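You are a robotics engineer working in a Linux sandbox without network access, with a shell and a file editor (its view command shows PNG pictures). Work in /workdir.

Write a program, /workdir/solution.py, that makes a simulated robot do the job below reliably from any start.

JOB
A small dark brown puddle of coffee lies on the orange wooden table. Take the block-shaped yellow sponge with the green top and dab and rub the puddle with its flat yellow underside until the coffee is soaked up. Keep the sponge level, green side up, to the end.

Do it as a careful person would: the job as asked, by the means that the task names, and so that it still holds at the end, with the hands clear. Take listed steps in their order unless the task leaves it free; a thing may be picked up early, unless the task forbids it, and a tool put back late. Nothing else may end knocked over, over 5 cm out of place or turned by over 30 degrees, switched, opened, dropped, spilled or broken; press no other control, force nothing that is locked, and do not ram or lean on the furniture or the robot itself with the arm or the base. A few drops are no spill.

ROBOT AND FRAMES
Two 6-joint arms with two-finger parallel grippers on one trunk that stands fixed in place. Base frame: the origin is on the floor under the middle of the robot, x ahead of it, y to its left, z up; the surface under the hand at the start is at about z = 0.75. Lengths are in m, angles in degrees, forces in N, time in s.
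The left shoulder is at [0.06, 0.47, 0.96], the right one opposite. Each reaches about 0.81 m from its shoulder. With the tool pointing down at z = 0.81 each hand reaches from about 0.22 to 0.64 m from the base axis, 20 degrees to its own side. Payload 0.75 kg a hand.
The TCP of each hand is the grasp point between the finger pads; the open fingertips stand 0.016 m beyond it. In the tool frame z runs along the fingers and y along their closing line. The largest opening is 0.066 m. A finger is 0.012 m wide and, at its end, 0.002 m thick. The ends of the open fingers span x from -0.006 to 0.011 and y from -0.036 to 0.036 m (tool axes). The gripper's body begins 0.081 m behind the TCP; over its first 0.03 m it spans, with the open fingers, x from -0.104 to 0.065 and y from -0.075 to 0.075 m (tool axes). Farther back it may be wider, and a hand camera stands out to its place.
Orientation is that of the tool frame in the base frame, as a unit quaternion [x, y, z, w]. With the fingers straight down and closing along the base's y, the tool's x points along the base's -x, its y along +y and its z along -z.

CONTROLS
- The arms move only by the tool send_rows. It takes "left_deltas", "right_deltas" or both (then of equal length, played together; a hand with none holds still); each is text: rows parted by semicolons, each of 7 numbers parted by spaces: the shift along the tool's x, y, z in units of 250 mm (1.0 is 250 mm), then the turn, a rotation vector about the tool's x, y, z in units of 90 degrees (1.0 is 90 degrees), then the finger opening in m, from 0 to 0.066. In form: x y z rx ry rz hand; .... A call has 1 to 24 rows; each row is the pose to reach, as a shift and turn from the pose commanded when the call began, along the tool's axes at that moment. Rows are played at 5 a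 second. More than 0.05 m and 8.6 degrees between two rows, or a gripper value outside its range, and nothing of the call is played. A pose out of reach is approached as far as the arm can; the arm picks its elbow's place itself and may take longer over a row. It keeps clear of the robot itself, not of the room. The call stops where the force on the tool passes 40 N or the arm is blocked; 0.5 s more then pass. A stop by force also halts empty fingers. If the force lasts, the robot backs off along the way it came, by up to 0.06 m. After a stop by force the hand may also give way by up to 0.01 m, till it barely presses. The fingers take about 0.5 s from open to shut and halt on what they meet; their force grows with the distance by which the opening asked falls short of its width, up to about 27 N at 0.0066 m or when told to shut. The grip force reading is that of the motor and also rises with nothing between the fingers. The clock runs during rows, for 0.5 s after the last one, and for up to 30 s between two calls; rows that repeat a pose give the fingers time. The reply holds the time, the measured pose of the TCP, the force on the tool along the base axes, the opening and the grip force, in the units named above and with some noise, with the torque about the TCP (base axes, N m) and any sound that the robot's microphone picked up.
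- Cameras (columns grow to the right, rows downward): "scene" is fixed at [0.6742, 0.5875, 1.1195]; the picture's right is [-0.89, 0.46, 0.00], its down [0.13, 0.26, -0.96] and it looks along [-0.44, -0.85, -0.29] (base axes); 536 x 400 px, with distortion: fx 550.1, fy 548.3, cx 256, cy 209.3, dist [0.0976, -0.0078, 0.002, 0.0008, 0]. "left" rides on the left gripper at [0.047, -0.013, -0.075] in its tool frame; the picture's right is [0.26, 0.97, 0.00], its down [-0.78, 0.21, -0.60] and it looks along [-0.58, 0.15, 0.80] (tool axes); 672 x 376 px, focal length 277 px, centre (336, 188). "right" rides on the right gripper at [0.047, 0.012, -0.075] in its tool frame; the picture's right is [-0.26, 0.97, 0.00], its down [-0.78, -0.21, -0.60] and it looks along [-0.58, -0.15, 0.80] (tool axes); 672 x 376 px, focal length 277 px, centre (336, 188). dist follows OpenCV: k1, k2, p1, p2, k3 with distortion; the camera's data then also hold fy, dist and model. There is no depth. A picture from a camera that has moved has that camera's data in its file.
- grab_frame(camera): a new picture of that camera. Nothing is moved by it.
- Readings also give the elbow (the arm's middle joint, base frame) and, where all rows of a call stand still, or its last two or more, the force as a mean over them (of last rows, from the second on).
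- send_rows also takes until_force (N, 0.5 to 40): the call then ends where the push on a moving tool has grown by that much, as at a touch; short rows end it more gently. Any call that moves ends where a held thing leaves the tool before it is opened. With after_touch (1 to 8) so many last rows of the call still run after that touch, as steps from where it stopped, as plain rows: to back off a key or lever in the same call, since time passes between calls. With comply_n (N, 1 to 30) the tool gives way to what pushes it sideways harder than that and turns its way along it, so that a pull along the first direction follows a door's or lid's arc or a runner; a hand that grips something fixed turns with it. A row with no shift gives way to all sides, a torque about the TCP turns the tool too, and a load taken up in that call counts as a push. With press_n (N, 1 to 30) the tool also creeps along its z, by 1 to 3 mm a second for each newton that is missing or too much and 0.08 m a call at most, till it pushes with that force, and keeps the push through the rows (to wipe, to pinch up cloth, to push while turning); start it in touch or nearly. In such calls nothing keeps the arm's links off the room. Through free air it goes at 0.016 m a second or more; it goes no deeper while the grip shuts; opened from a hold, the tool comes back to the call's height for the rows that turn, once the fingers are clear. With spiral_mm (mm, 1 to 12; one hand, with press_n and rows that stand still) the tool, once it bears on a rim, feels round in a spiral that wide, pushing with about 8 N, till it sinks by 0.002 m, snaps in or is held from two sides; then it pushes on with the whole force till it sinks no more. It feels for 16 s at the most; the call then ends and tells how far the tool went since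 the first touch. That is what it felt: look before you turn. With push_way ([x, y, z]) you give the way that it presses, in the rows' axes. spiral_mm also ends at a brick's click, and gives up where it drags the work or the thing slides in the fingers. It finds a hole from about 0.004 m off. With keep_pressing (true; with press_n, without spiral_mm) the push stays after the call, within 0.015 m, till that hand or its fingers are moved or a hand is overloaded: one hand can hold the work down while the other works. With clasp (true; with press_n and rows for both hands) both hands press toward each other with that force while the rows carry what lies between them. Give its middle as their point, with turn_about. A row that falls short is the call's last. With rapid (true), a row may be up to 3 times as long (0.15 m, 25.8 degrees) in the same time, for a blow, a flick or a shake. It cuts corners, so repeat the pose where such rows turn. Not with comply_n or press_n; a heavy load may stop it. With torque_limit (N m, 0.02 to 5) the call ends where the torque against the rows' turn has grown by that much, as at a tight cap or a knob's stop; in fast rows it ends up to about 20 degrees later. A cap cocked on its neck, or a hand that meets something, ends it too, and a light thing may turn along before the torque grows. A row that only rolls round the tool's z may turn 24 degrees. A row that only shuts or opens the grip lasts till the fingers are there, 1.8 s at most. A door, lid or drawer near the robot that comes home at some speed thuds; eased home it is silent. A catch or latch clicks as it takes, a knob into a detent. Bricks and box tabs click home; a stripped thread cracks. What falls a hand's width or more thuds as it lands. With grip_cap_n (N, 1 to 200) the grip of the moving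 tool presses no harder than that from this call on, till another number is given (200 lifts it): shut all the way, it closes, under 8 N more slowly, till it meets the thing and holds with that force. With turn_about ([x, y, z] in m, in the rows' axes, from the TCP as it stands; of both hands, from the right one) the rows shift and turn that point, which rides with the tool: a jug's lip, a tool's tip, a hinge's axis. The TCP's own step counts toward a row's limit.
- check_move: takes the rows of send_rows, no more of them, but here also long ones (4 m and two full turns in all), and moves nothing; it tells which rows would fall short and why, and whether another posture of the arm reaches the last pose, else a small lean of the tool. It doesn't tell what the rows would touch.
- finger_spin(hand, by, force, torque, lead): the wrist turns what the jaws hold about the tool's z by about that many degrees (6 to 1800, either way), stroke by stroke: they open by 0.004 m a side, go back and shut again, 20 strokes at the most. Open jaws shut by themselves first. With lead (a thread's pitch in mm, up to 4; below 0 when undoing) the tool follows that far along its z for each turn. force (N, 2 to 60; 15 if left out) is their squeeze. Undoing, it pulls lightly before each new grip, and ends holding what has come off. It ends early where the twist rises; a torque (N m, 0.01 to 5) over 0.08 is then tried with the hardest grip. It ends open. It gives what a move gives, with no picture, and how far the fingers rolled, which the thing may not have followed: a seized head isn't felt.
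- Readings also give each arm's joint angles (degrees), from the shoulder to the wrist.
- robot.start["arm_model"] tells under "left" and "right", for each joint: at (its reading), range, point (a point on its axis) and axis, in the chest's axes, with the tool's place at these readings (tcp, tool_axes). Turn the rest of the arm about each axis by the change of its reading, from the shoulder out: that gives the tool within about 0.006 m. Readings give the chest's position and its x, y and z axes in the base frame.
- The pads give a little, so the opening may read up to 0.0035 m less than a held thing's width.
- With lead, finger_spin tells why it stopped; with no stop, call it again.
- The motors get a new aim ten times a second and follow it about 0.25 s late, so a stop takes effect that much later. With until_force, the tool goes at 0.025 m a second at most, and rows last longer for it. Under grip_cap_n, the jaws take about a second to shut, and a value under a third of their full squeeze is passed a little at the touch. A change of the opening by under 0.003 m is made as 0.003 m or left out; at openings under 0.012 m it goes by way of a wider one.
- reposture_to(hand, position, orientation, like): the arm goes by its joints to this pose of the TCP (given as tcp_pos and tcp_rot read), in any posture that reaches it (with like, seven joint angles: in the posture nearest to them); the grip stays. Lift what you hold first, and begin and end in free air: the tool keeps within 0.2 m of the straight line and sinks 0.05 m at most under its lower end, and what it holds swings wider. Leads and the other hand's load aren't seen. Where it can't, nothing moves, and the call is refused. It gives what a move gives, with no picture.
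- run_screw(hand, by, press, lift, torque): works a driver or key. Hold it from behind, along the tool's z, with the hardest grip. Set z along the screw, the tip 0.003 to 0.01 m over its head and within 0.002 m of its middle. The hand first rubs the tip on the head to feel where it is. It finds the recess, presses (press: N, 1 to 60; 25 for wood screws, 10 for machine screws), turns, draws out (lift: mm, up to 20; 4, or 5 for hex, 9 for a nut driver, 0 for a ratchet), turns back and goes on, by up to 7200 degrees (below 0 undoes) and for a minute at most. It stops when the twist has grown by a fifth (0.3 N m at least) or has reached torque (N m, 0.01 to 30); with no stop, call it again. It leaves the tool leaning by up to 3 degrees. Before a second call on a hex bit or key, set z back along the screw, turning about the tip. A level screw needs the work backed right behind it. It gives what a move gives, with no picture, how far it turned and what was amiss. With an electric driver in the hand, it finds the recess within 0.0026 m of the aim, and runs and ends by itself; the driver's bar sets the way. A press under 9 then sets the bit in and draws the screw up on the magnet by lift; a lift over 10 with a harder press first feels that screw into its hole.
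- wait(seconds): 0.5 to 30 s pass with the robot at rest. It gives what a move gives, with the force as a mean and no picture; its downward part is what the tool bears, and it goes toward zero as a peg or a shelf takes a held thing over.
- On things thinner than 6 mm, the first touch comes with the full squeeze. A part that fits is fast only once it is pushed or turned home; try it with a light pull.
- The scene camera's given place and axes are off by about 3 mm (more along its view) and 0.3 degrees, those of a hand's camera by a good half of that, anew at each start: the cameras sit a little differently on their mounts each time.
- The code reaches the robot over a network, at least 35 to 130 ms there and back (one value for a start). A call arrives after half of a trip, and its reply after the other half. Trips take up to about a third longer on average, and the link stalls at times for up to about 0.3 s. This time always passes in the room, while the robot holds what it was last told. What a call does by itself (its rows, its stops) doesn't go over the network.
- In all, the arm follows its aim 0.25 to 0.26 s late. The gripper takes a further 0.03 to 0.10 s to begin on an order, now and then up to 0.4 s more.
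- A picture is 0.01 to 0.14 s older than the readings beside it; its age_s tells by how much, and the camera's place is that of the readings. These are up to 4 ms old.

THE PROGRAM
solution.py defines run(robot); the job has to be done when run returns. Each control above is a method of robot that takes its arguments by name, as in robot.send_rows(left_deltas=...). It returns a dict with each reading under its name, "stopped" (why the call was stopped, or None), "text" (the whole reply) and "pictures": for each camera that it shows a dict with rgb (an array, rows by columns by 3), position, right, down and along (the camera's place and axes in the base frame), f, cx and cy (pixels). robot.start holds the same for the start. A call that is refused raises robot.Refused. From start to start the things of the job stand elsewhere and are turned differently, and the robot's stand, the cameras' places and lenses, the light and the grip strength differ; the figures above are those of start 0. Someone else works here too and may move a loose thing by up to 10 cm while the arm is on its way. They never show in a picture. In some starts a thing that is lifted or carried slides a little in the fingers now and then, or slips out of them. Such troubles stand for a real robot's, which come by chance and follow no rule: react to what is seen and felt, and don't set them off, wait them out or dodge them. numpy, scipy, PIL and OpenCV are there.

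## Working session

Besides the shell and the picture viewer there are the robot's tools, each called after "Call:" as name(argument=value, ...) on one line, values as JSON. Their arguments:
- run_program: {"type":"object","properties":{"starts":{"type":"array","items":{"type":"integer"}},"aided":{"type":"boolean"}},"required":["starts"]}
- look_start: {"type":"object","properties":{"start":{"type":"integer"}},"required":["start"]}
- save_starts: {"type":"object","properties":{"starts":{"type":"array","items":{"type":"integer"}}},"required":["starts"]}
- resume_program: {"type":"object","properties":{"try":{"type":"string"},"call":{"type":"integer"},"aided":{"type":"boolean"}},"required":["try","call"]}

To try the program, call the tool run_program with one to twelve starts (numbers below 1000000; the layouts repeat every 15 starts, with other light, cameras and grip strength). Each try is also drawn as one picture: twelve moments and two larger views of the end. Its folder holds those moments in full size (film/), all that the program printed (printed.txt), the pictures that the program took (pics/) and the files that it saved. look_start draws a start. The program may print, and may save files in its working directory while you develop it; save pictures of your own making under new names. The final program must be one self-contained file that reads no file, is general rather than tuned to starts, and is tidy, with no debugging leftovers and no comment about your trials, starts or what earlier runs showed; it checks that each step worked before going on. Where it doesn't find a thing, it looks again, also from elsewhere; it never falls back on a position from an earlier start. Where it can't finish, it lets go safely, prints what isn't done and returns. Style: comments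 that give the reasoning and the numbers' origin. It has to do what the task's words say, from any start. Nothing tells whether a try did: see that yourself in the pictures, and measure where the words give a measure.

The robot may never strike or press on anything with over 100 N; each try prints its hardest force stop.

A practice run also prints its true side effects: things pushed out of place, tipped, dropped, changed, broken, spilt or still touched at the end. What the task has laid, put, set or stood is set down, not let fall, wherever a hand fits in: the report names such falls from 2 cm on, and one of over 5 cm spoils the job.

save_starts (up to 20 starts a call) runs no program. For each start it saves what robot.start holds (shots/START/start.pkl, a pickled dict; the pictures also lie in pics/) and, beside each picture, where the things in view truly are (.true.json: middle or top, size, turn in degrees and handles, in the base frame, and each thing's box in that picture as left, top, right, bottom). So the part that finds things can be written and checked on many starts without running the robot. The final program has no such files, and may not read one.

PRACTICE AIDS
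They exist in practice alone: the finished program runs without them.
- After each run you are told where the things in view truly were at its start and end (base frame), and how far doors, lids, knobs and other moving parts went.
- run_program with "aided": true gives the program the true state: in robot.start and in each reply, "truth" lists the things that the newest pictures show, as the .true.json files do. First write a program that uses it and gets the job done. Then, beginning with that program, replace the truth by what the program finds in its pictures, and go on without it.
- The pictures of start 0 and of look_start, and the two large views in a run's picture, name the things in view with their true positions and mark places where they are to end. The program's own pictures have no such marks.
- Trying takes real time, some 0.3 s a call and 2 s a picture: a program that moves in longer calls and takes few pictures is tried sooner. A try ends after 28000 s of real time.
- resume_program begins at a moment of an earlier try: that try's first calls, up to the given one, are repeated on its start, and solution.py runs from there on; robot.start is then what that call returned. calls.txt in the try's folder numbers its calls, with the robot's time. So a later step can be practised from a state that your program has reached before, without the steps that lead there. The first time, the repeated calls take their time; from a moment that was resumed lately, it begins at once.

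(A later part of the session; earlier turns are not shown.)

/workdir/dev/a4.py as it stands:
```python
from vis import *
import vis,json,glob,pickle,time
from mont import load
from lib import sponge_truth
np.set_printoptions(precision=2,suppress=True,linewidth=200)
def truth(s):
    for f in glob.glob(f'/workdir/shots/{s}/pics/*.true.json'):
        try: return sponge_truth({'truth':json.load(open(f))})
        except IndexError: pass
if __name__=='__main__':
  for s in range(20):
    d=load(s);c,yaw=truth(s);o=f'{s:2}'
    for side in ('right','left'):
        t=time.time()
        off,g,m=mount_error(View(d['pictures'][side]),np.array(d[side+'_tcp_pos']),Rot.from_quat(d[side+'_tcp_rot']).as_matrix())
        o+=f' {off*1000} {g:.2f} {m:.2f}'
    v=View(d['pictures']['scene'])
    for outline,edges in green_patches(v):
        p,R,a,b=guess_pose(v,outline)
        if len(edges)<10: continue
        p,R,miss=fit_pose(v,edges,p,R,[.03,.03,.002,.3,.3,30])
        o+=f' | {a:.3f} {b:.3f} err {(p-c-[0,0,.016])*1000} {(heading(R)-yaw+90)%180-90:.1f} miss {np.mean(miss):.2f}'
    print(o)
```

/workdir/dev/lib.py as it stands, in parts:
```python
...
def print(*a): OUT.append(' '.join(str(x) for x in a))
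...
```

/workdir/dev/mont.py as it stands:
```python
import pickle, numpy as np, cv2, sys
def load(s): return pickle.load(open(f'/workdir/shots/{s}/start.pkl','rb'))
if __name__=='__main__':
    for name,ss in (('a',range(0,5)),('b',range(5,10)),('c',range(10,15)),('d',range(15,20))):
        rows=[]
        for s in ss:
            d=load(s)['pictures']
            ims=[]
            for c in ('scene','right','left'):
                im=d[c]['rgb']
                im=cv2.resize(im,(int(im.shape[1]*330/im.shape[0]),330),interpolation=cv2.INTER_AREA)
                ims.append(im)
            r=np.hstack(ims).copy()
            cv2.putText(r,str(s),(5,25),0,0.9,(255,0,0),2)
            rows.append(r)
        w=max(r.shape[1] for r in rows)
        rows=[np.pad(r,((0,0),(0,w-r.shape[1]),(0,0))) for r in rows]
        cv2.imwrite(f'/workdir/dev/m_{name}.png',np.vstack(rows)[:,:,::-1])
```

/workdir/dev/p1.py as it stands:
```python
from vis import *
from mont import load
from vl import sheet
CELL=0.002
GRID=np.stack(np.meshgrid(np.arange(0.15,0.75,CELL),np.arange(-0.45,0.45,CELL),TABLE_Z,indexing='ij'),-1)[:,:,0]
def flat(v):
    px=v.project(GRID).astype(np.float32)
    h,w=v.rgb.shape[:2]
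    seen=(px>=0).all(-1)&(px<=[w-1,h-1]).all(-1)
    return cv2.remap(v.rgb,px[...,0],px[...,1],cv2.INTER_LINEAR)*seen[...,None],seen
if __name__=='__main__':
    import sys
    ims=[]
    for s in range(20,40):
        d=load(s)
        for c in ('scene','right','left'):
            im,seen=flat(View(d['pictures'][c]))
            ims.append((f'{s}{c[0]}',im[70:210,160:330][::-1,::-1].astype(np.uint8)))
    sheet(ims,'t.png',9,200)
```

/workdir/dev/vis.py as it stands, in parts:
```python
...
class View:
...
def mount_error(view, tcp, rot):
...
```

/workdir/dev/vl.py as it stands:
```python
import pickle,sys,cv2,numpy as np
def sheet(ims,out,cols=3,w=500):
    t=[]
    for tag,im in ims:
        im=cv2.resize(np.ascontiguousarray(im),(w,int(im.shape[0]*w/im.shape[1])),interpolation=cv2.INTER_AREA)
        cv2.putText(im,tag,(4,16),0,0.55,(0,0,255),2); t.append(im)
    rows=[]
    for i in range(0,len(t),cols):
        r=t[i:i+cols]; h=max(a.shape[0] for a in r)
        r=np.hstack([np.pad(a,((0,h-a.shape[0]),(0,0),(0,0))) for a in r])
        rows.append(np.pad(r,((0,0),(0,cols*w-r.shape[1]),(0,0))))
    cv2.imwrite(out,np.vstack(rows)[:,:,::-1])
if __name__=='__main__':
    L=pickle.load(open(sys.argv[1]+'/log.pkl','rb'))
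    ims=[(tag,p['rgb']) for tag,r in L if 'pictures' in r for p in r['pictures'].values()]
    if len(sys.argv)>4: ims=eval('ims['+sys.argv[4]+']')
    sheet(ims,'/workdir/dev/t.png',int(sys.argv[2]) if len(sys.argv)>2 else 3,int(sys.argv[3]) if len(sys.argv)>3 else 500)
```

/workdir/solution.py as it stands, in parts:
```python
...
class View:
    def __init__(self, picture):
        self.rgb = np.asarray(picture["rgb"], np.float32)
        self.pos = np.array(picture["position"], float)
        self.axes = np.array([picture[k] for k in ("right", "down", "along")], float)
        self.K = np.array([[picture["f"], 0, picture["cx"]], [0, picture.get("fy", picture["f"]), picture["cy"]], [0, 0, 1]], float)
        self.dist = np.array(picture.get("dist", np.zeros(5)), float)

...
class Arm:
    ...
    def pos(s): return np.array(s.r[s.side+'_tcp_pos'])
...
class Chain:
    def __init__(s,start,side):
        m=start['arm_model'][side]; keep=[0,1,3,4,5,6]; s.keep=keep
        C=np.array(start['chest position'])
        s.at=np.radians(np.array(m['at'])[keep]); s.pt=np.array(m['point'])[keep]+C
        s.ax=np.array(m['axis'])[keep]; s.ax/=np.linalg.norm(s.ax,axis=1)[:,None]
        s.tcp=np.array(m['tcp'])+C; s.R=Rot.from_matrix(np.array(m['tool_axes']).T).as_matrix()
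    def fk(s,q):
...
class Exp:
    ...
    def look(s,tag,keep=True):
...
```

View /workdir/dev/t.png

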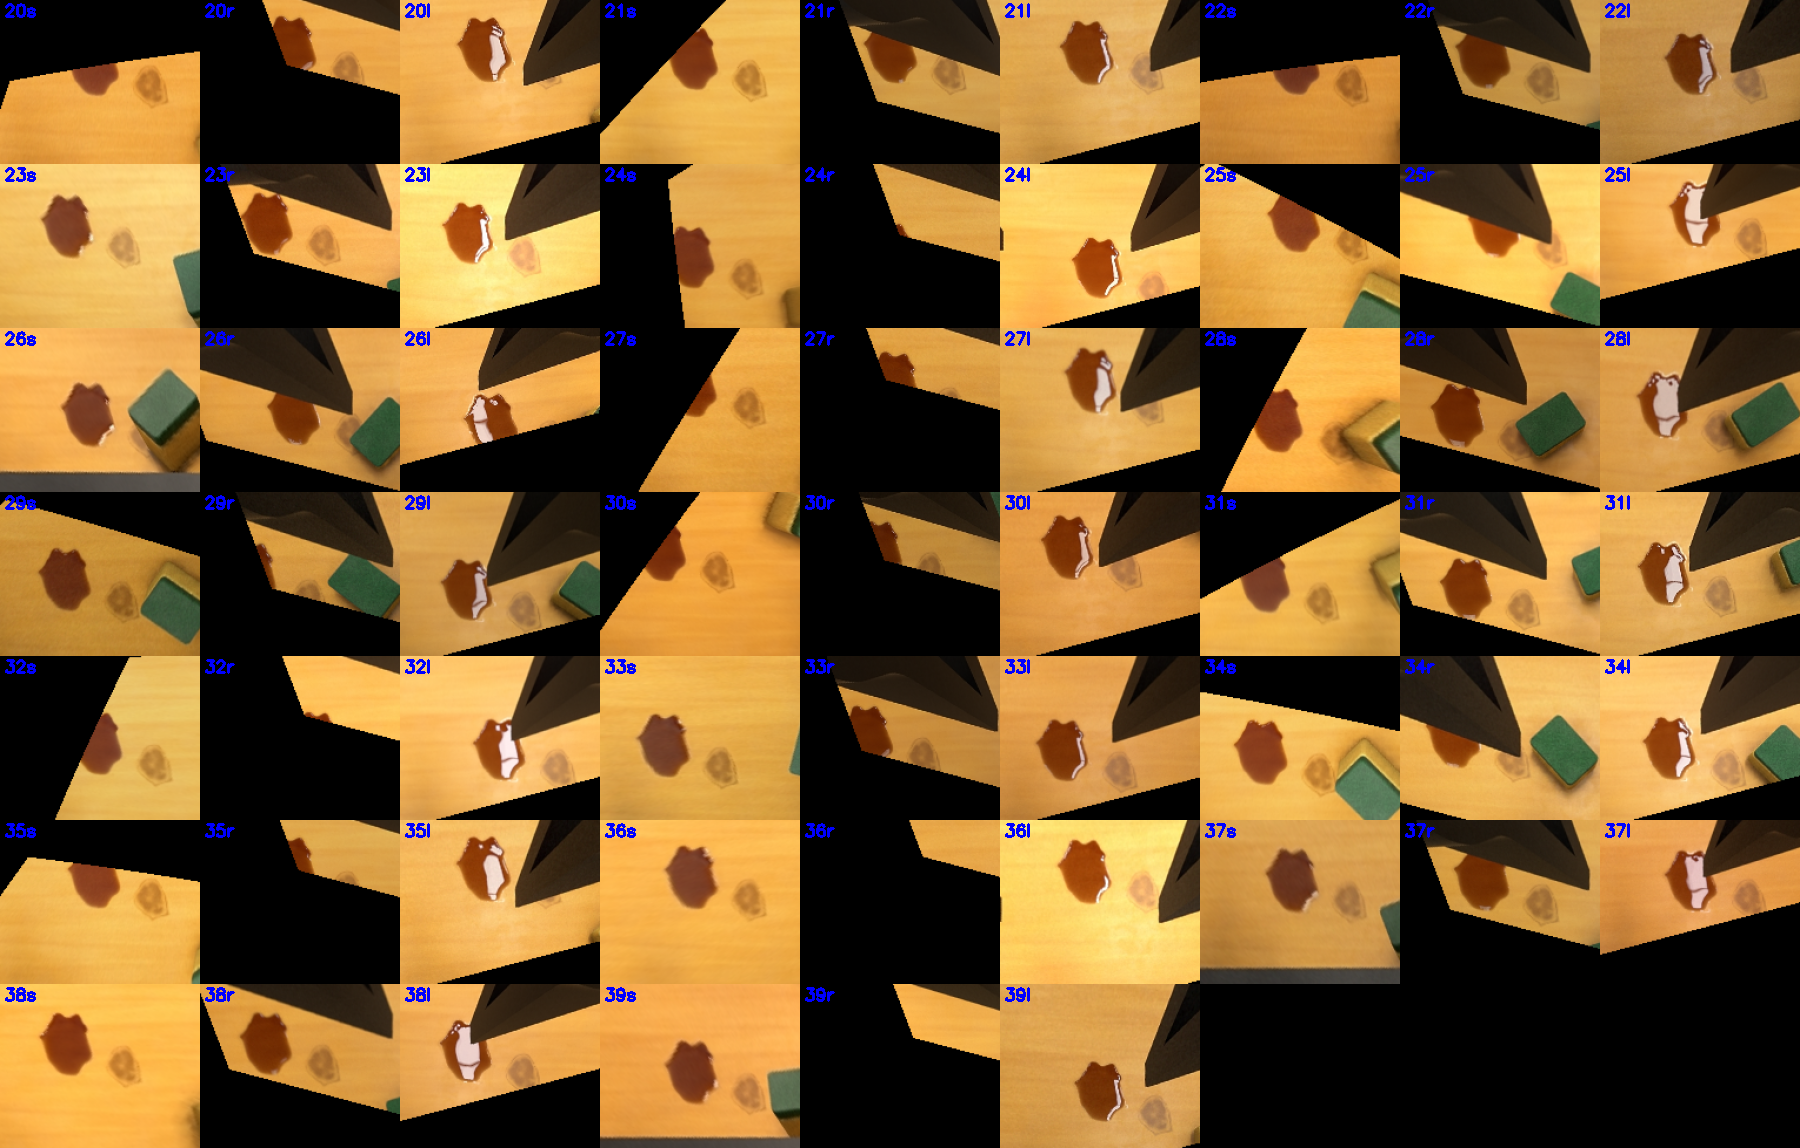

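```bash
cd /workdir/dev; cat > p2.py <<'E'
from p1 import *
from scipy import ndimage as ndi
np.set_printoptions(precision=2,suppress=True,linewidth=200)
def classes(v):
    im,seen=flat(v)
    r,g,b=cv2.split(cv2.GaussianBlur(im,(0,0),0.6)+1)
    orange=seen&(r>90)&(g>0.55*r)&(g<0.9*r)&(b<0.7*g)
    tr,tg,tb=[np.median(c[orange]) for c in (r,g,b)]
    light,hue=r/tr,(g/r)/(tg/tr)
    coffee=seen&(light>0.33)&(hue<0.76)&(b<1.1*g)&(g<0.65*tg)
    glare=seen&(light>0.55)&(b>0.62*r)&(r>g)
    bare=seen&(light>0.5)&(np.abs(hue-1)<0.2)&(b<0.72*g)
    return im,seen,coffee,glare,bare,light,hue,b/g,(tr,tg,tb),g/tg
if __name__=='__main__':
    ims=[]
    S=[]
    for s in range(40):
        d=load(s);o=f'{s:2}'
        for c in ('scene','right','left'):
            im,seen,coffee,glare,bare,light,hue,bg,t,gg=classes(View(d['pictures'][c]))
            lab,n=ndi.label(coffee)
            blobs=[]
            for i in range(1,n+1):
                m=lab==i
                if m.sum()<40: continue
                dt=cv2.distanceTransform(m.astype(np.uint8),cv2.DIST_L2,5).max()*CELL
                p=GRID[m].mean(0)
                blobs.append(f'({p[0]:.3f},{p[1]:.3f}) a={m.sum()} w={dt*2000:.0f}')
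                if 0<p[1]<0.15 and 0.35<p[0]<0.53:
                    e=ndi.binary_erosion(m,iterations=2)
                    if e.sum()>10: S.append([np.median(x[e]) for x in (light,hue,bg,gg)])
            o+=f' | {c[0]} '+' '.join(blobs)
            vis=im*0.5; vis[bare]=(90,140,90); vis[coffee]=(255,0,0); vis[glare]=(0,0,255)
            if s in (0,4,23,24,25,36,28,37): ims.append((f'{s}{c[0]}',vis[::-1,::-1].astype(np.uint8)))
        print(o)
    S=np.array(S);print(S.min(0),np.median(S,0),S.max(0))
    sheet(ims,'t.png',6,300)
E
python p2.py
```

```text
 0 | s (0.465,0.092) a=978 w=53 (0.465,-0.428) a=150 w=16 | r (0.470,0.082) a=1228 w=67 (0.471,-0.440) a=88 w=16 (0.693,-0.099) a=47 w=8 | l (0.450,0.065) a=113 w=16 (0.480,0.115) a=463 w=25
 1 | s (0.416,0.102) a=1387 w=69 | r (0.361,-0.436) a=111 w=16 (0.403,0.097) a=1398 w=70 (0.404,-0.428) a=178 w=16 | l (0.432,0.105) a=1085 w=55
 2 | s (0.402,0.045) a=1014 w=61 | r (0.463,0.015) a=188 w=20 (0.696,-0.309) a=45 w=9 | l (0.412,0.059) a=586 w=33 (0.405,0.008) a=64 w=8
 3 | s (0.355,-0.401) a=97 w=16 (0.422,0.103) a=1138 w=63 | r (0.389,-0.429) a=150 w=16 (0.432,-0.430) a=145 w=16 (0.716,-0.231) a=40 w=8 (0.722,-0.246) a=48 w=9 | l (0.408,0.107) a=1264 w=63
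 4 | s (0.420,0.095) a=1457 w=70 | r (0.361,-0.427) a=180 w=16 (0.432,0.110) a=1475 w=73 (0.404,-0.424) a=225 w=20 | l (0.404,0.067) a=466 w=32 (0.413,0.121) a=63 w=9
 5 | s (0.461,0.056) a=1517 w=72 | r  | l (0.484,0.079) a=453 w=26 (0.473,0.029) a=196 w=16
 6 | s (0.410,-0.447) a=49 w=16 (0.471,0.052) a=1416 w=69 | r  | l (0.484,0.063) a=1423 w=69
 7 | s (0.465,0.050) a=1444 w=68 (0.733,-0.180) a=50 w=8 | r (0.403,-0.441) a=77 w=16 (0.443,-0.439) a=84 w=16 (0.495,0.075) a=742 w=41 (0.717,-0.284) a=121 w=13 | l (0.469,0.065) a=902 w=44 (0.453,0.019) a=68 w=8
 8 | s (0.443,0.079) a=370 w=28 (0.458,-0.436) a=105 w=16 | r (0.422,-0.434) a=126 w=16 (0.471,0.098) a=1486 w=73 (0.465,-0.430) a=169 w=18 | l (0.454,0.098) a=1162 w=58
 9 | s (0.392,0.042) a=693 w=46 | r (0.671,-0.294) a=65 w=8 | l (0.398,0.048) a=1191 w=61
10 | s (0.470,0.044) a=1232 w=60 | r (0.464,0.048) a=1374 w=70 | l (0.491,0.069) a=244 w=18 (0.542,0.039) a=70 w=9
11 | s (0.393,0.033) a=492 w=34 | r (0.426,0.044) a=1367 w=70 (0.647,-0.140) a=115 w=12 | l (0.393,0.071) a=906 w=47 (0.382,0.027) a=74 w=8 (0.709,-0.050) a=82 w=13 (0.725,0.005) a=99 w=9
12 | s (0.468,0.041) a=1256 w=60 | r (0.463,0.044) a=1213 w=70 (0.671,-0.148) a=47 w=9 | l (0.482,0.061) a=957 w=36
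13 | s (0.423,0.101) a=1171 w=66 | r (0.347,-0.422) a=207 w=16 (0.387,-0.419) a=258 w=17 (0.423,0.108) a=1476 w=72 | l (0.424,0.086) a=500 w=32 (0.431,0.137) a=100 w=12
14 | s (0.425,0.094) a=1398 w=70 | r (0.343,-0.423) a=202 w=16 (0.418,0.116) a=1527 w=74 (0.383,-0.418) a=239 w=16 | l (0.401,0.119) a=254 w=20 (0.394,0.065) a=203 w=17
15 | s (0.465,0.093) a=987 w=54 (0.456,-0.435) a=123 w=16 | r (0.444,0.080) a=336 w=29 | l (0.479,0.106) a=688 w=32
16 | s (0.410,0.088) a=897 w=50 (0.411,-0.434) a=112 w=16 | r (0.362,-0.434) a=121 w=16 (0.405,-0.428) a=168 w=16 (0.431,0.093) a=565 w=42 | l (0.433,0.114) a=767 w=38 (0.422,0.065) a=71 w=8
17 | s (0.422,0.047) a=1451 w=70 | r (0.680,-0.310) a=48 w=9 | l (0.409,0.046) a=966 w=51
18 | s (0.356,-0.443) a=48 w=14 (0.404,0.093) a=953 w=56 (0.398,-0.429) a=174 w=17 | r (0.396,-0.432) a=138 w=16 (0.443,0.087) a=951 w=52 (0.440,-0.429) a=167 w=16 | l (0.413,0.105) a=1223 w=61
19 | s (0.422,0.100) a=1394 w=70 | r (0.362,-0.428) a=180 w=16 (0.431,0.119) a=1447 w=74 (0.406,-0.422) a=203 w=16 | l (0.410,0.079) a=870 w=52
20 | s (0.439,0.045) a=572 w=41 | r (0.497,0.049) a=1053 w=53 | l (0.489,0.075) a=1032 w=49 (0.477,0.030) a=57 w=8
21 | s (0.466,0.048) a=1259 w=70 | r (0.472,0.055) a=1135 w=62 | l (0.482,0.064) a=1323 w=62
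22 | s (0.440,0.043) a=429 w=32 | r (0.431,-0.440) a=62 w=12 (0.467,0.068) a=1306 w=71 | l (0.464,0.062) a=1007 w=53
23 | s (0.464,0.094) a=1395 w=68 | r (0.421,-0.433) a=147 w=17 (0.468,0.094) a=1447 w=72 (0.464,-0.428) a=188 w=17 (0.738,-0.242) a=47 w=9 | l (0.454,0.098) a=1201 w=59
24 | s (0.411,0.052) a=1228 w=58 (0.661,-0.217) a=52 w=6 (0.692,-0.210) a=42 w=6 | r (0.454,0.036) a=52 w=11 (0.670,-0.299) a=65 w=8 | l (0.394,0.046) a=1253 w=62
25 | s (0.467,0.049) a=1245 w=67 | r (0.445,0.051) a=825 w=50 (0.670,-0.139) a=137 w=16 (0.717,-0.298) a=52 w=8 | l (0.460,0.020) a=166 w=20 (0.481,0.071) a=307 w=20
26 | s (0.422,0.059) a=1378 w=67 (0.709,-0.171) a=58 w=6 (0.720,-0.206) a=42 w=6 | r (0.417,0.050) a=1169 w=67 | l (0.402,0.086) a=74 w=11 (0.415,0.040) a=677 w=42
27 | s (0.448,0.034) a=378 w=28 | r (0.498,0.044) a=612 w=45 | l (0.486,0.064) a=951 w=48
28 | s (0.410,0.075) a=1380 w=70 | r (0.347,-0.425) a=189 w=16 (0.422,0.110) a=1501 w=74 (0.389,-0.419) a=239 w=16 | l (0.436,0.125) a=360 w=22 (0.412,0.071) a=69 w=12
29 | s (0.422,0.097) a=1419 w=69 | r (0.348,-0.423) a=190 w=16 (0.389,-0.419) a=233 w=16 (0.446,0.097) a=201 w=14 | l (0.407,0.103) a=932 w=50
30 | s (0.458,0.095) a=818 w=48 (0.460,-0.424) a=188 w=16 | r (0.423,-0.440) a=81 w=16 (0.483,0.061) a=503 w=32 (0.468,-0.437) a=110 w=16 | l (0.478,0.099) a=1206 w=58
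31 | s (0.360,-0.427) a=160 w=17 (0.414,0.096) a=998 w=62 | r (0.363,-0.438) a=94 w=16 (0.406,0.096) a=1387 w=70 (0.406,-0.429) a=165 w=16 | l (0.434,0.113) a=785 w=38 (0.423,0.067) a=57 w=8
32 | s (0.415,0.036) a=1019 w=53 | r (0.465,0.006) a=89 w=13 (0.687,-0.313) a=101 w=9 | l (0.413,0.054) a=707 w=35 (0.401,0.006) a=61 w=8 (0.673,-0.218) a=41 w=6
33 | s (0.420,0.094) a=1130 w=37 | r (0.393,-0.432) a=142 w=16 (0.442,0.089) a=995 w=53 (0.439,-0.431) a=164 w=18 | l (0.411,0.105) a=1232 w=62
34 | s (0.407,0.104) a=1552 w=73 | r (0.359,-0.426) a=198 w=16 (0.401,-0.421) a=271 w=20 (0.415,0.119) a=823 w=50 (0.650,-0.074) a=41 w=8 | l (0.415,0.098) a=1072 w=54
35 | s (0.462,0.047) a=1035 w=62 | r (0.508,0.037) a=365 w=26 | l (0.492,0.079) a=888 w=38 (0.479,0.032) a=80 w=9
36 | s (0.474,0.051) a=1268 w=62 | r  | l (0.483,0.066) a=1495 w=70 (0.720,-0.116) a=63 w=9
37 | s (0.467,0.052) a=1306 w=67 | r (0.387,-0.445) a=42 w=16 (0.429,-0.438) a=75 w=12 (0.465,0.069) a=1406 w=76 | l (0.467,0.072) a=516 w=30 (0.452,0.022) a=88 w=12
38 | s (0.468,0.095) a=1490 w=72 (0.456,-0.432) a=137 w=16 | r (0.423,-0.432) a=137 w=16 (0.469,0.096) a=1407 w=70 (0.465,-0.430) a=162 w=16 | l (0.442,0.068) a=177 w=16 (0.454,0.120) a=293 w=20
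39 | s (0.420,0.052) a=1354 w=67 | r  | l (0.389,0.041) a=1165 w=60
[0.48 0.46 0.07 0.24] [0.55 0.6  0.15 0.33] [0.71 0.73 0.68 0.4 ]
```

View /workdir/dev/t.png

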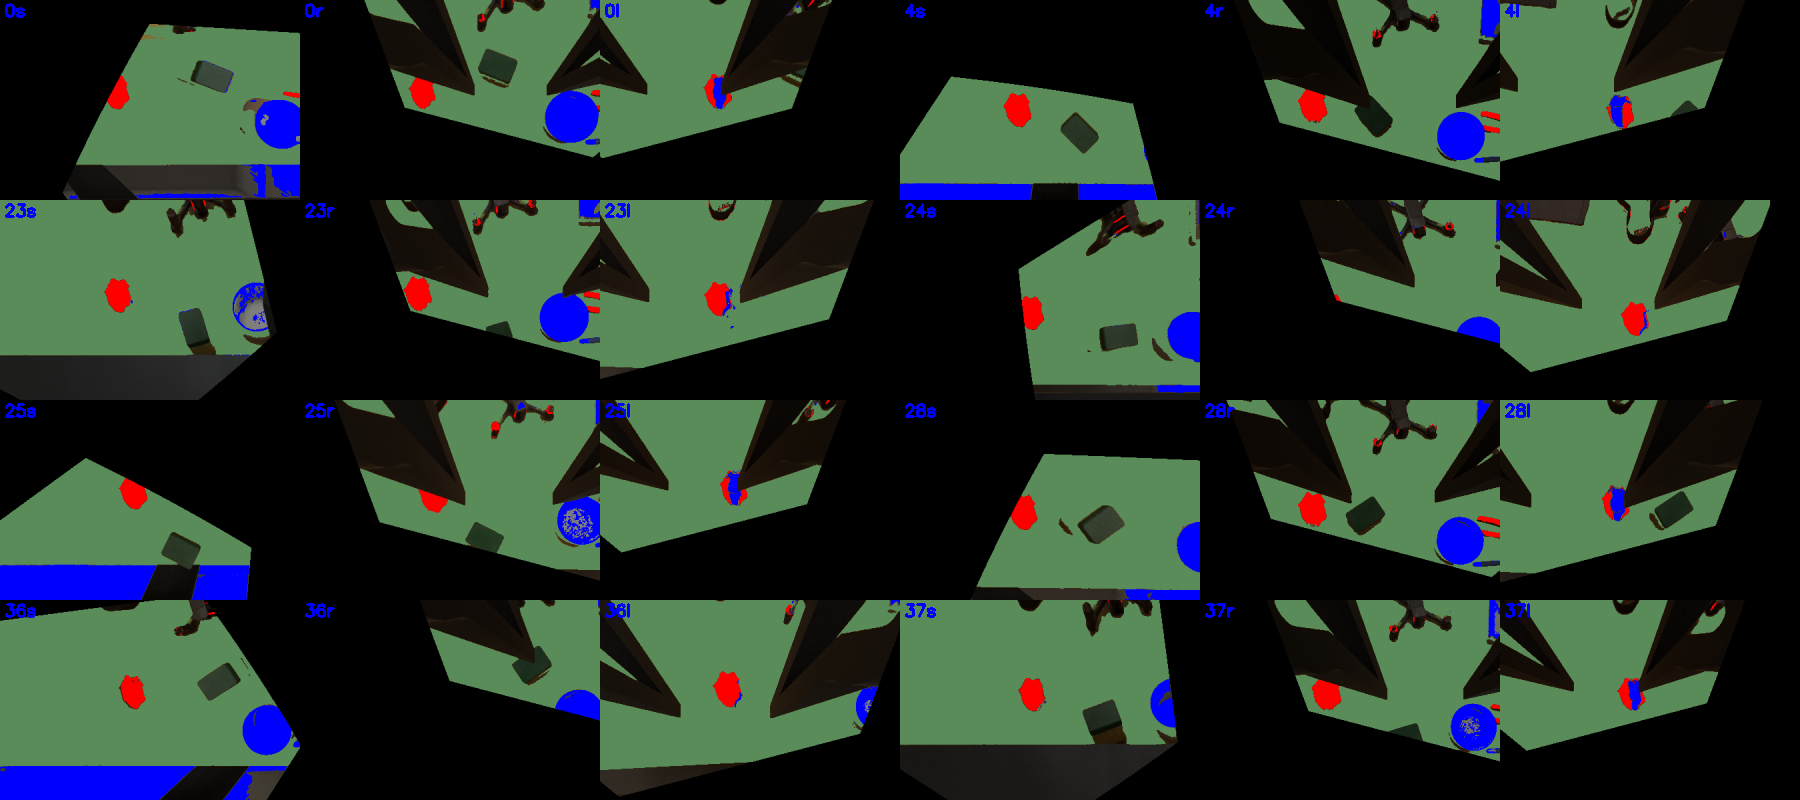

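```bash
cd /workdir/dev; python - <<'E'
import pickle,numpy as np
from vis import *
np.set_printoptions(precision=2,suppress=True,linewidth=200)
L=pickle.load(open('../runs/009_start13/log.pkl','rb'))
for tag,r in L:
    if 'pictures' in r:
        print(tag,list(r.keys())); print(r['text'][:600]); break
for run in ('005_start1','006_start1','007_start1','008_start1','009_start13'):
    L=pickle.load(open(f'../runs/{run}/log.pkl','rb'))
    print(run,{r['stopped'] for t,r in L if 'stopped' in r})
    n=0
    for tag,r in L:
        if 'pictures' not in r: last=r; continue
        for side in ('left','right'):
            if side in r['pictures'] and tag in('survey','near') and n<6:
                n+=1
                rr=r if side+'_tcp_pos' in r else last
                o,g,m=mount_error(View(r['pictures'][side]),np.array(rr[side+'_tcp_pos']),Rot.from_quat(rr[side+'_tcp_rot']).as_matrix())
                print('   ',tag,o*1000,round(g,2),round(m,2))
from mont import load
for s,side in((1,'right'),(13,'left')):
    d=load(s);o,g,m=mount_error(View(d['pictures'][side]),np.array(d[side+'_tcp_pos']),Rot.from_quat(d[side+'_tcp_rot']).as_matrix());print(s,o*1000,g,m)
print({(load(s)['left_width'],load(s)['right_width']) for s in range(40)})
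print(np.array([np.r_[load(s)['left_tcp_pos'],load(s)['right_tcp_pos']] for s in range(40)]).min(0),np.array([np.r_[load(s)['left_tcp_pos'],load(s)['right_tcp_pos']] for s in range(40)]).max(0))
E
grep LOOK ../runs/008_start1/out.txt | cut -c1-175 | head -42
```

```text
survey ['stopped', 'text', 'taken', 'truth', 'pictures']
taken
005_start1 {None, 'stopped in row 1 (right hand): the held thing left the tool; the commanded pose is now the measured one'}
    survey [ 0.78 -2.48 -0.36] 1.0 0.3
    near [ 0.27 -2.4  -0.33] 1.0 0.35
    survey [ 0.6  -2.57 -0.27] 1.0 0.34
    near [ 0.53 -2.7  -0.18] 1.0 0.21
    survey [ 0.53 -2.62 -0.3 ] 1.0 0.38
    near [ 0.48 -2.49 -0.17] 1.0 0.3
006_start1 {None}
    survey [ 0.78 -2.48 -0.36] 1.0 0.3
    near [ 0.37 -2.42 -0.2 ] 1.0 0.36
    survey [ 0.43 -2.68 -0.95] 0.88 0.18
    near [ 0.76 -2.31 -0.27] 1.0 0.35
    survey [ 0.66 -2.6  -1.23] 0.83 0.25
    near [ 0.65 -2.86  0.12] 0.9 0.32
007_start1 {None, 'stopped in row 3 (right hand): the held thing left the tool; the commanded pose is now the measured one'}
    survey [ 0.78 -2.48 -0.36] 1.0 0.3
    near [ 0.52 -2.5  -0.24] 1.0 0.33
    survey [ 0.77 -2.27 -0.72] 1.0 0.31
    near [ 1.05 -2.41 -0.7 ] 1.0 0.33
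    survey [ 0.3  -2.38 -0.48] 1.0 0.38
    near [ 0.68 -2.85 -0.22] 1.0 0.31
008_start1 {None, 'stopped in row 5 (right hand): the held thing left the tool; the commanded pose is now the measured one', 'stopped in row 2 (right hand): the held thing left the tool; the commanded pose is now the measured one', 'stopped in row 4 (right hand): the held thing left the tool; the commanded pose is now the measured one'}
    survey [ 0.69 -2.52 -0.4 ] 1.0 0.4
    near [ 0.5  -2.41 -0.8 ] 1.0 0.31
    survey [ 0.21 -2.46 -0.53] 1.0 0.3
    near [ 0.52 -2.26 -0.36] 1.0 0.28
    survey [ 0.84 -2.35 -0.91] 1.0 0.41
    near [ 1.   -2.8  -1.04] 1.0 0.29
009_start13 {None}
    survey [ 1.8   1.34 -0.82] 1.0 0.38
    near [ 1.76  1.28 -1.1 ] 1.0 0.35
1 [ 0.19 -2.56 -0.22] 1.0 0.37656732514959895
13 [ 1.3   1.01 -0.98] 1.0 0.4469103969453526
{(0.0661, 0.0661), (0.066, 0.066), (0.0659, 0.0659)}
[ 0.28  0.03  0.95  0.27 -0.38  0.96] [ 0.41  0.21  1.06  0.46 -0.1   1.06]
LOOK ---- 1 roll
  LOOK survey tips [-23.3  31.4  37.2] [-23.8 -34.6  35.6] rel [ 1.3 -3.2 -0.5] fit 0.17 ([0.439, -0.136, 0.766], 0.782, [0.779, 0.753, 0.753, 0.767]) w 0.0659 0.0
  LOOK near tips [ 5.7 35.7 -0.6] [  5.6 -29.1  12.2] rel [-11.2   0.2  -0.1] fit 0.19 ([0.439, -0.136, 0.766], 0.782, [0.779, 0.753, 0.753, 0.767]) w 0.0659 0.1
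  LOOK in tips [  1.9  33.9 -21.5] [  3.2 -32.1 -21.7] rel [0.2 0.5 1.1] fit 0.26 ([0.429, -0.14, 0.766], 0.782, [0.753, 0.753, 0.779, 0.753]) w 0.0659 0.1
  LOOK opened tips [  1.9  33.4 -21.3] [  3.  -32.6 -21.9] rel [0.6 0.6 0.9] fit 0.27 ([0.431, -0.139, 0.766], 0.782, [0.767, 0.753, 0.753, 0.753]) w 0.0659 0.1
  LOOK shallow tips [ 2.9 32.8 -8.3] [  4.3 -33.2  -8.3] rel [ 0.  -0.4  1.2] fit 0.29 ([0.43, -0.14, 0.766], 0.782, [0.779, 0.779, 0.753, 0.779]) w 0.0659 0.1
  LOOK unrolled tips [  4.2  32.3 -11.4] [  6.3 -32.2   2.3] rel [-12.   -0.7   1.9] fit 0.2 ([0.423, -0.143, 0.766], 0.782, [0.779, 0.753, 0.753, 0.753]) w 0.0659 0.0
  LOOK aside tips [  2.8  41.5 -11. ] [  4.7 -23.1   2.7] rel [-12.   -0.4   1.8] fit 0.14 ([0.423, -0.143, 0.766], 0.782, [0.779, 0.753, 0.753, 0.753]) w 0.0659 0.0
  LOOK out tips [ 6.1 45.   4.8] [  8.1 -19.6  18.4] rel [-11.9  -0.6   1.8] fit 0.11 ([0.423, -0.143, 0.766], 0.782, [0.779, 0.753, 0.753, 0.753]) w 0.0659 0.0
LOOK ---- -1 roll
  LOOK survey tips [-20.5  43.3  46.6] [-18.5 -22.7  46.3] rel [ 0.2 -0.7  1.8] fit 0.17 ([0.423, -0.143, 0.766], 0.782, [0.779, 0.753, 0.753, 0.753]) w 0.0659 0.0
  LOOK near tips [ 2.7 25.4 17.2] [  2.6 -39.6   5.7] rel [10.1  0.8 -0. ] fit 0.28 ([0.423, -0.143, 0.766], 0.782, [0.779, 0.753, 0.753, 0.753]) w 0.0659 0.1
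  LOOK in tips [  5.   33.2 -27.8] [  4.1 -32.8 -28.4] rel [ 0.5  0.1 -0.7] fit 0.26 ([0.431, -0.141, 0.766], 0.782, [0.753, 0.753, 0.753, 0.753]) w 0.0659 0.1
  LOOK opened tips [  4.4  33.  -28.6] [  3.9 -33.  -29.4] rel [ 0.7  0.4 -0.5] fit 0.26 ([0.431, -0.14, 0.766], 0.782, [0.779, 0.779, 0.753, 0.767]) w 0.0655 0.1
  LOOK shallow tips [  4.8  32.8 -10.4] [  6.2 -33.2 -10.3] rel [-0.1 -0.1  1.3] fit 0.28 ([0.434, -0.139, 0.766], 0.782, [0.779, 0.753, 0.753, 0.753]) w 0.0655 0.1
  LOOK unrolled tips [ 2.8 32.2  6.2] [  6.  -32.1  -8.5] rel [12.8  0.8  2.9] fit 0.26 ([0.441, -0.135, 0.767], 0.783, [0.755, 0.779, 0.779, 0.754]) w 0.0655 0.2
  LOOK aside tips [ 4.7 24.1  7.1] [  7.9 -40.4  -6.7] rel [12.   1.   2.8] fit 0.16 ([0.44, -0.135, 0.766], 0.782, [0.779, 0.779, 0.753, 0.779]) w 0.0655 0.1
  LOOK out tips [ 4.8 23.7 22.7] [  7.5 -40.9   9.2] rel [11.8  1.   2.4] fit 0.16 ([0.44, -0.135, 0.766], 0.782, [0.779, 0.779, 0.753, 0.779]) w 0.0655 0.1
LOOK ---- 1 roll
  LOOK survey tips [-19.5  24.7  42.6] [-17.1 -41.3  43.1] rel [-0.4 -1.   2.1] fit 0.19 ([0.44, -0.135, 0.766], 0.782, [0.779, 0.779, 0.753, 0.779]) w 0.0655 0.0
  LOOK near tips [ 3.8 36.7  2.7] [  3.9 -28.2  14.6] rel [-10.4   0.3   0. ] fit 0.2 ([0.44, -0.135, 0.766], 0.782, [0.779, 0.779, 0.753, 0.779]) w 0.0655 0.0
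  LOOK in tips [  3.7  33.3 -20.4] [  6.2 -32.6 -19.9] rel [-0.5  0.5  2.2] fit 0.28 ([0.429, -0.135, 0.766], 0.782, [0.753, 0.753, 0.779, 0.753]) w 0.0655 0.0
  LOOK opened tips [  3.9  33.2 -20.5] [  6.  -32.8 -20.2] rel [-0.2  0.5  1.8] fit 0.27 ([0.43, -0.134, 0.766], 0.782, [0.767, 0.753, 0.753, 0.753]) w 0.0659 0.0
  LOOK shallow tips [ 4.2 33.9 -6.7] [  3.6 -32.  -10. ] rel [ 2.8 -0.1 -0.5] fit 0.3 ([0.428, -0.135, 0.767], 0.784, [0.756, 0.779, 0.779, 0.756]) w 0.0659 0.1
  LOOK unrolled tips [ 4.7 32.3 -9.2] [  6.6 -32.3   4.3] rel [-11.8  -0.2   1.7] fit 0.17 ([0.422, -0.136, 0.766], 0.782, [0.779, 0.753, 0.753, 0.779]) w 0.0659 0.0
  LOOK aside tips [  5.1  41.5 -10.6] [  6.9 -23.    3.2] rel [-12.1  -0.4   1.6] fit 0.14 ([0.422, -0.136, 0.766], 0.782, [0.753, 0.779, 0.753, 0.779]) w 0.0659 0.1
  LOOK out tips [ 3.9 45.2  8.2] [  5.7 -19.3  21.9] rel [-12.   -0.4   1.6] fit 0.13 ([0.422, -0.136, 0.766], 0.782, [0.753, 0.779, 0.753, 0.779]) w 0.0659 0.0
LOOK ---- -1 roll
  LOOK survey tips [-20.4  41.7  43.5] [-18.4 -24.3  43.3] rel [ 0.2 -0.6  1.7] fit 0.17 ([0.422, -0.136, 0.766], 0.782, [0.753, 0.779, 0.753, 0.779]) w 0.0659 0.1
  LOOK near tips [ 2.3 24.9 17.8] [  2.6 -40.1   6.1] rel [10.2  0.9  0.3] fit 0.27 ([0.422, -0.136, 0.766], 0.782, [0.753, 0.779, 0.753, 0.779]) w 0.0659 0.0
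  LOOK in tips [  3.9  32.8 -27.3] [  4.9 -33.2 -28.1] rel [ 0.7 -0.1  0.8] fit 0.26 ([0.431, -0.135, 0.766], 0.782, [0.767, 0.753, 0.753, 0.753]) w 0.0659 0.2
  LOOK opened tips [  4.1  32.7 -27.2] [  4.8 -33.3 -28.1] rel [ 0.8 -0.   0.6] fit 0.27 ([0.431, -0.134, 0.766], 0.782, [0.767, 0.753, 0.753, 0.779]) w 0.0655 0.1
  LOOK shallow tips [ 4.1 32.4 -8.8] [  5.7 -33.6  -8.7] rel [-0.1 -0.2  1.4] fit 0.28 ([0.434, -0.133, 0.766], 0.782, [0.779, 0.753, 0.753, 0.753]) w 0.0655 0.1
  LOOK unrolled tips [ 3.9 32.4  5.7] [  7.3 -31.9  -8.5] rel [12.4  0.6  3. ] fit 0.23 ([0.441, -0.13, 0.766], 0.782, [0.754, 0.779, 0.779, 0.754]) w 0.0655 0.0
  LOOK aside tips [ 2.9 23.9  6.7] [  6.4 -40.6  -6.7] rel [11.7  0.8  3.2] fit 0.19 ([0.441, -0.13, 0.766], 0.782, [0.767, 0.779, 0.753, 0.779]) w 0.0655 0.0
  LOOK out tips [ 4.9 22.3 22.1] [  8.1 -42.2   8.6] rel [11.9  1.4  2.9] fit 0.16 ([0.441, -0.13, 0.766], 0.782, [0.767, 0.779, 0.753, 0.779]) w 0.0655 0.0
LOOK ---- 1 back
  LOOK survey tips [-18.4  25.8  43.3] [-15.3 -40.1  43.5] rel [-0.1 -1.   2.7] fit 0.16 ([0.441, -0.13, 0.766], 0.782, [0.767, 0.779, 0.753, 0.779]) w 0.0655 0.1
  LOOK near tips [ 5.7 37.3  3.2] [  5.6 -27.6  15.2] rel [-10.5   0.4  -0.1] fit 0.19 ([0.441, -0.13, 0.766], 0.782, [0.767, 0.779, 0.753, 0.779]) w 0.0655 0.1
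  LOOK in tips [  2.5  33.7 -21.2] [  3.3 -32.2 -21. ] rel [-0.2  0.5  0.7] fit 0.24 ([0.429, -0.13, 0.766], 0.782, [0.753, 0.753, 0.753, 0.753]) w 0.0655 0.2
  LOOK opened tips [  2.5  33.1 -21.9] [  3.  -32.9 -21.6] rel [-0.3  0.7  0.4] fit 0.25 ([0.43, -0.13, 0.766], 0.782, [0.767, 0.753, 0.753, 0.753]) w 0.0659 0.0
  LOOK shallow tips [ 2.8 32.4 -9.5] [  4.8 -33.6  -9.3] rel [-0.2 -0.2  1.8] fit 0.29 ([0.428, -0.13, 0.766], 0.782, [0.779, 0.779, 0.753, 0.779]) w 0.0659 0.0
```

```bash
cd /workdir/dev; cat > main.py <<'E'
"""Soak up a puddle of coffee with a sponge, keeping the sponge level.

1. Find the puddle. The arm with the nearer shoulder will wipe.
2. Find the sponge. If the wiping arm can't reach it with ease, the other arm
   first sets it on a clear spot between the two.
3. Take the sponge by its long sides, dab and rub, and set it down on a dry spot.
4. Look at the place. If coffee is left, or any step went amiss, let go, look
   afresh and go on from 2.

Lengths are in m, angles in degrees. The hands truly lie some degrees off their
readings, but this changes little over short moves. So close work goes by the
sponge's pose as that hand's own camera sees it, in which the error cancels.
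"""
from collections import namedtuple

import cv2
import numpy as np
from scipy import ndimage
from scipy.optimize import least_squares
from scipy.spatial.transform import Rotation

TABLE_Z = 0.75

# The sponge, as measured in pictures. Its pose is that of the middle of its top,
# with x along its length.
LENGTH, WIDTH, HEIGHT = 0.0944, 0.064, 0.032

OPEN = 0.066      # the largest opening: only 2 mm more than the sponge's width
SQUEEZED = 0.046  # the foam then pushes back with 5 to 6 N
GRIP_FELT = 2.5   # N, half of that
DEPTH = 0.022     # fingertips below the sponge's top, which keeps them 10 mm off the table
ROLL = 11         # sets one open fingertip 13 mm lower than the other
SHALLOW = 0.009   # so with the low tip this deep, the high one clears the top by 4 mm
SLIDE = 0.066     # takes a finger from the sponge's middle past its end
CARRY = 0.030     # clears low things, yet a sponge that slips out lands flat
HOP = 0.015       # lift between two dabs
PRESS = 0.005     # the arm yields by about 1.4 N/mm, so this presses with a few newtons

# Shoulder to wrist is 0.606 at full stretch. Toward that, the joints' friction
# reads as ever more force, and comes near the 40 N stop.
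EASY_REACH, FAIR_REACH, FULL_REACH = 0.515, 0.545, 0.585
WRIST_TO_TIPS = 0.216
# Leaning the fingers forward along the sponge adds reach. Beyond 35 the gripper's
# body comes down on low things; beyond 25 the wrist straightens out when wiping near by.
FETCH_TILTS, WIPE_TILTS = (0, 10, 20, 28, 35), (0, 10, 20, 25)

ATTEMPTS = 12     # two are needed if nothing goes amiss
ROUNDS = 3        # of wiping


class Setback(Exception):
    """A step did not work; the job can go on after a fresh look."""


class Impasse(Exception):
    """The job cannot go on."""


# ---------------------------------------------------------------- geometry

def turn(axis, degrees):
    return Rotation.from_euler(axis, degrees, degrees=True).as_matrix()


def rotvec(rot):
    return Rotation.from_matrix(rot).as_rotvec()


def wrap(degrees):
    return (degrees + 180) % 360 - 180


def direction(degrees):
    return np.stack([np.cos(np.radians(degrees)), np.sin(np.radians(degrees))], -1)


def pointing(heading, tilt):
    """Tool axes with the fingers down, but leaning forward along heading by tilt."""
    return turn("z", heading) @ turn("y", -tilt) @ np.diag([-1.0, 1.0, -1.0])


class Pose:
    def __init__(self, pos, rot):
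        self.pos, self.rot = np.array(pos, float), rot

    def __matmul__(self, other):
        return Pose(self.place(other.pos), self.rot @ other.rot)

    def __sub__(self, other):
        """Shift and rotation vector (radians) from other to self, in base axes."""
        return np.r_[self.pos - other.pos, rotvec(self.rot @ other.rot.T)]

    def __add__(self, change):
        return Pose(self.pos + change[:3], Rotation.from_rotvec(change[3:]).as_matrix() @ self.rot)

    def inverse(self):
        return Pose(-self.rot.T @ self.pos, self.rot.T)

    def place(self, points):
        return np.asarray(points) @ self.rot.T + self.pos

    def shifted(self, x=0, y=0, z=0):
        return Pose(self.place([x, y, z]), self.rot)

    @property
    def heading(self):
        """Taken from the y axis, which stays level for the sponge and the tool alike."""
        return np.degrees(np.arctan2(-self.rot[0, 1], self.rot[1, 1]))


def lying(xy, heading):
    """A sponge that lies flat on the table."""
    return Pose([*xy[:2], TABLE_Z + HEIGHT], turn("z", heading))


def tool_at(sponge, tilt, z, lead=1, y=OPEN / 2, roll=0):
    """The tool's pose that has the fingertip on side lead (+1 or -1) at y from the
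    sponge's middle and z above its top, with the other tip raised by roll."""
    rot = sponge.rot @ turn("x", -lead * roll) @ pointing(0, tilt)
    # The tip's edge is 10 mm wide round x = 0.004, so a tilt lowers one corner.
    tip = sponge.place([0, lead * y, z + 0.005 * np.sin(np.radians(tilt))])
    return Pose(tip - rot @ [0.004, lead * OPEN / 2, 0.016], rot)


# ---------------------------------------------------------------- pictures

class View:
    """A picture with its camera."""

    def __init__(self, picture):
        self.rgb = np.asarray(picture["rgb"], np.float32)
        self.pos = np.array(picture["position"], float)
        self.axes = np.array([picture[key] for key in ("right", "down", "along")], float)
        self.focal = np.array([picture["f"], picture.get("fy", picture["f"])])
        self.centre = np.array([picture["cx"], picture["cy"]])
        self.dist = np.array(picture.get("dist", np.zeros(5)), float)

    def project(self, points):
        c = (points - self.pos) @ self.axes.T
        depth = np.maximum(c[..., 2], 1e-3)
        x, y = c[..., 0] / depth, c[..., 1] / depth
        k1, k2, p1, p2, k3 = self.dist
        r2 = np.minimum(x * x + y * y, 4.0)  # the polynomial folds back far outside the picture
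        gain = 1 + r2 * (k1 + r2 * (k2 + r2 * k3))
        u = x * gain + 2 * p1 * x * y + p2 * (r2 + 2 * x * x)
        v = y * gain + 2 * p2 * x * y + p1 * (r2 + 2 * y * y)
        return np.stack([u, v], -1) * self.focal + self.centre

    def on_plane(self, pixels, z):
        ideal = ((pixels - self.centre) / self.focal).reshape(-1, 1, 2)
        xy = cv2.undistortPoints(ideal, np.eye(3), self.dist)[:, 0]
        rays = np.c_[xy, np.ones(len(xy))] @ self.axes
        return self.pos + rays * ((z - self.pos[2]) / np.minimum(rays[:, 2], -1e-3))[:, None]


def sample(image, pixels):
    return ndimage.map_coordinates(image, [pixels[..., 1], pixels[..., 0]], order=1, mode="nearest")


def find_edges(image, points, normals, span):
    """The dark-to-bright steps within span px of points, to a fraction of a pixel,
    and whether each is a clear step."""
    t = np.linspace(-span, span, 29)
    profile = sample(image, points[:, None] + normals[:, None] * t[:, None])
    dark, bright = profile[:, :3].mean(1), profile[:, -3:].mean(1)
    share = np.clip((profile - dark[:, None]) / np.maximum(bright - dark, 1)[:, None], 0, 1)
    shift = (0.5 - share.mean(1)) * (t[1] - t[0]) * len(t)
    return points + normals * shift[:, None], bright - dark > 0.25 * (bright + dark + 10)


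# The outline of an open finger's end as its camera sees it (tool axes).
FINGER_END = np.array([[0.0128, 0.0353, 0.001], [0.009, 0.033, 0.016],
                       [-0.0013, 0.033, 0.016], [-0.0035, 0.033, 0.001]])


def mount_error(view, tool):
    """How far a hand camera sits from its given place (tool axes), judged by where it
    shows the open fingers, and the share of their outline that could be made out."""
    starts, ends = (tool.place(np.r_[part, part * [1, -1, 1]]) for part in (FINGER_END[:-1], FINGER_END[1:]))
    along = np.linspace(0.2, 0.8, 8)[:, None, None]
    points = (starts + (ends - starts) * along).reshape(-1, 3)
    sides = (view.project(ends) - view.project(starts)) * np.repeat([-1, 1], 3)[:, None]
    normals = np.tile(sides[:, ::-1] * [1, -1] / np.linalg.norm(sides, axis=1)[:, None], (len(along), 1))
    light = cv2.GaussianBlur(view.rgb.max(2), (0, 0), 0.6)

    # Search 6 mm each way (three times the stated error) for the best contrast, then refine.
    steps = np.linspace(-0.006, 0.006, 17)
    errors = np.stack(np.meshgrid(steps, steps, steps), -1).reshape(-1, 3)
    pixels = view.project(points - (errors @ tool.rot.T)[:, None])
    inner, outer = sample(light, pixels - 2 * normals), sample(light, pixels + 2 * normals)
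    error = errors[np.argmax(((outer - inner) / (outer + inner + 10)).mean(1))]
    for _ in range(2):
        edges, clear = find_edges(light, view.project(points - tool.rot @ error), normals, 3.5)

        def residual(e):
            off = ((view.project(points - tool.rot @ e) - edges) * normals).sum(1)
            return np.r_[off[clear], e / 0.004]

        error = least_squares(residual, error, loss="soft_l1", f_scale=0.5, x_scale=0.001).x
    return error, clear.mean()


# ---------------------------------------------------------------- finding the sponge

def green_layer(corner=0.0075, bevel=0.002, thickness=0.0072):
    """Points round the sponge's green layer; their hull in a picture is its outline."""
    points = []
    for inset, z in ((bevel, 0), (0.3 * bevel, -0.3 * bevel), (0, -bevel), (0, -thickness)):
        for quarter, signs in enumerate(((1, 1), (-1, 1), (-1, -1), (1, -1))):
            middle = (np.array([LENGTH, WIDTH]) / 2 - corner) * signs
            rim = middle + (corner - inset) * direction(90 * quarter + np.linspace(0, 90, 6))
            points += [[*xy, z] for xy in rim]
    return np.array(points)


GREEN_LAYER = green_layer()


def green_mask(view):
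    r, g, b = cv2.split(cv2.GaussianBlur(view.rgb, (0, 0), 1.0))
    return ndimage.binary_opening((g > 1.12 * r + 4) & (g > b + 2), np.ones((3, 3)))


def green_patches(view):
    """For each green patch its outline, and the points of it that are true edges:
    those against the table or the yellow foam, not a finger or the picture's border."""
    mask = green_mask(view).astype(np.uint8)
    slope_y, slope_x = np.gradient(cv2.GaussianBlur(mask.astype(np.float32), (0, 0), 2.0))
    for contour in cv2.findContours(mask, cv2.RETR_EXTERNAL, cv2.CHAIN_APPROX_NONE)[0]:
        if cv2.contourArea(contour) < 250:  # a third of the sponge at 1 m
            continue
        outline = contour[:, 0].astype(float)
        points = outline[((outline > 4) & (outline < np.array(mask.shape[::-1]) - 5)).all(1)][::2]
        normals = -np.c_[sample(slope_x, points), sample(slope_y, points)]
        normals /= np.linalg.norm(normals, axis=1)[:, None] + 1e-9
        edges, clear = find_edges(view.rgb[..., 0], points + normals, normals, 4.0)
        if clear.sum() >= 15:
            yield outline, edges[clear]


def outside_by(view, sponge, pixels):
    """How far pixels lie outside the green layer's outline, and that outline's length."""
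    drawn = view.project(sponge.place(GREEN_LAYER))
    hull = drawn[cv2.convexHull(drawn.astype(np.float32), returnPoints=False)[:, 0]]
    sides = np.roll(hull, -1, 0) - hull
    lengths = np.linalg.norm(sides, axis=1) + 1e-9
    normals = sides[:, ::-1] * [1, -1] / lengths[:, None]
    return (pixels @ normals.T - (hull * normals).sum(1)).max(1), lengths.sum()


def fit_sponge(view, edges, guess):
    """The pose near guess that fits the edges best, and the share of the outline that
    they bear out. Edges that don't fit count against it."""
    # What a guess may be off by: it settles only what the edges leave open.
    spread = np.r_[0.02, 0.02, 0.02, np.radians([5, 5, 10])]
    # Edges are good to 0.5 px, but neighbours share their errors: count 40 at most.
    weight = np.sqrt(min(1, 40 / len(edges))) / 0.5

    def residual(x, soft):
        off = outside_by(view, guess + x * spread, edges)[0]
        return np.r_[weight * off / (1 + (off / soft) ** 2) ** 0.25, x]

    x = np.zeros(6)
    for soft in (2.0, 0.7):
        x = least_squares(residual, x, args=(soft,), max_nfev=30).x
    sponge = guess + x * spread
    off, perimeter = outside_by(view, sponge, edges)
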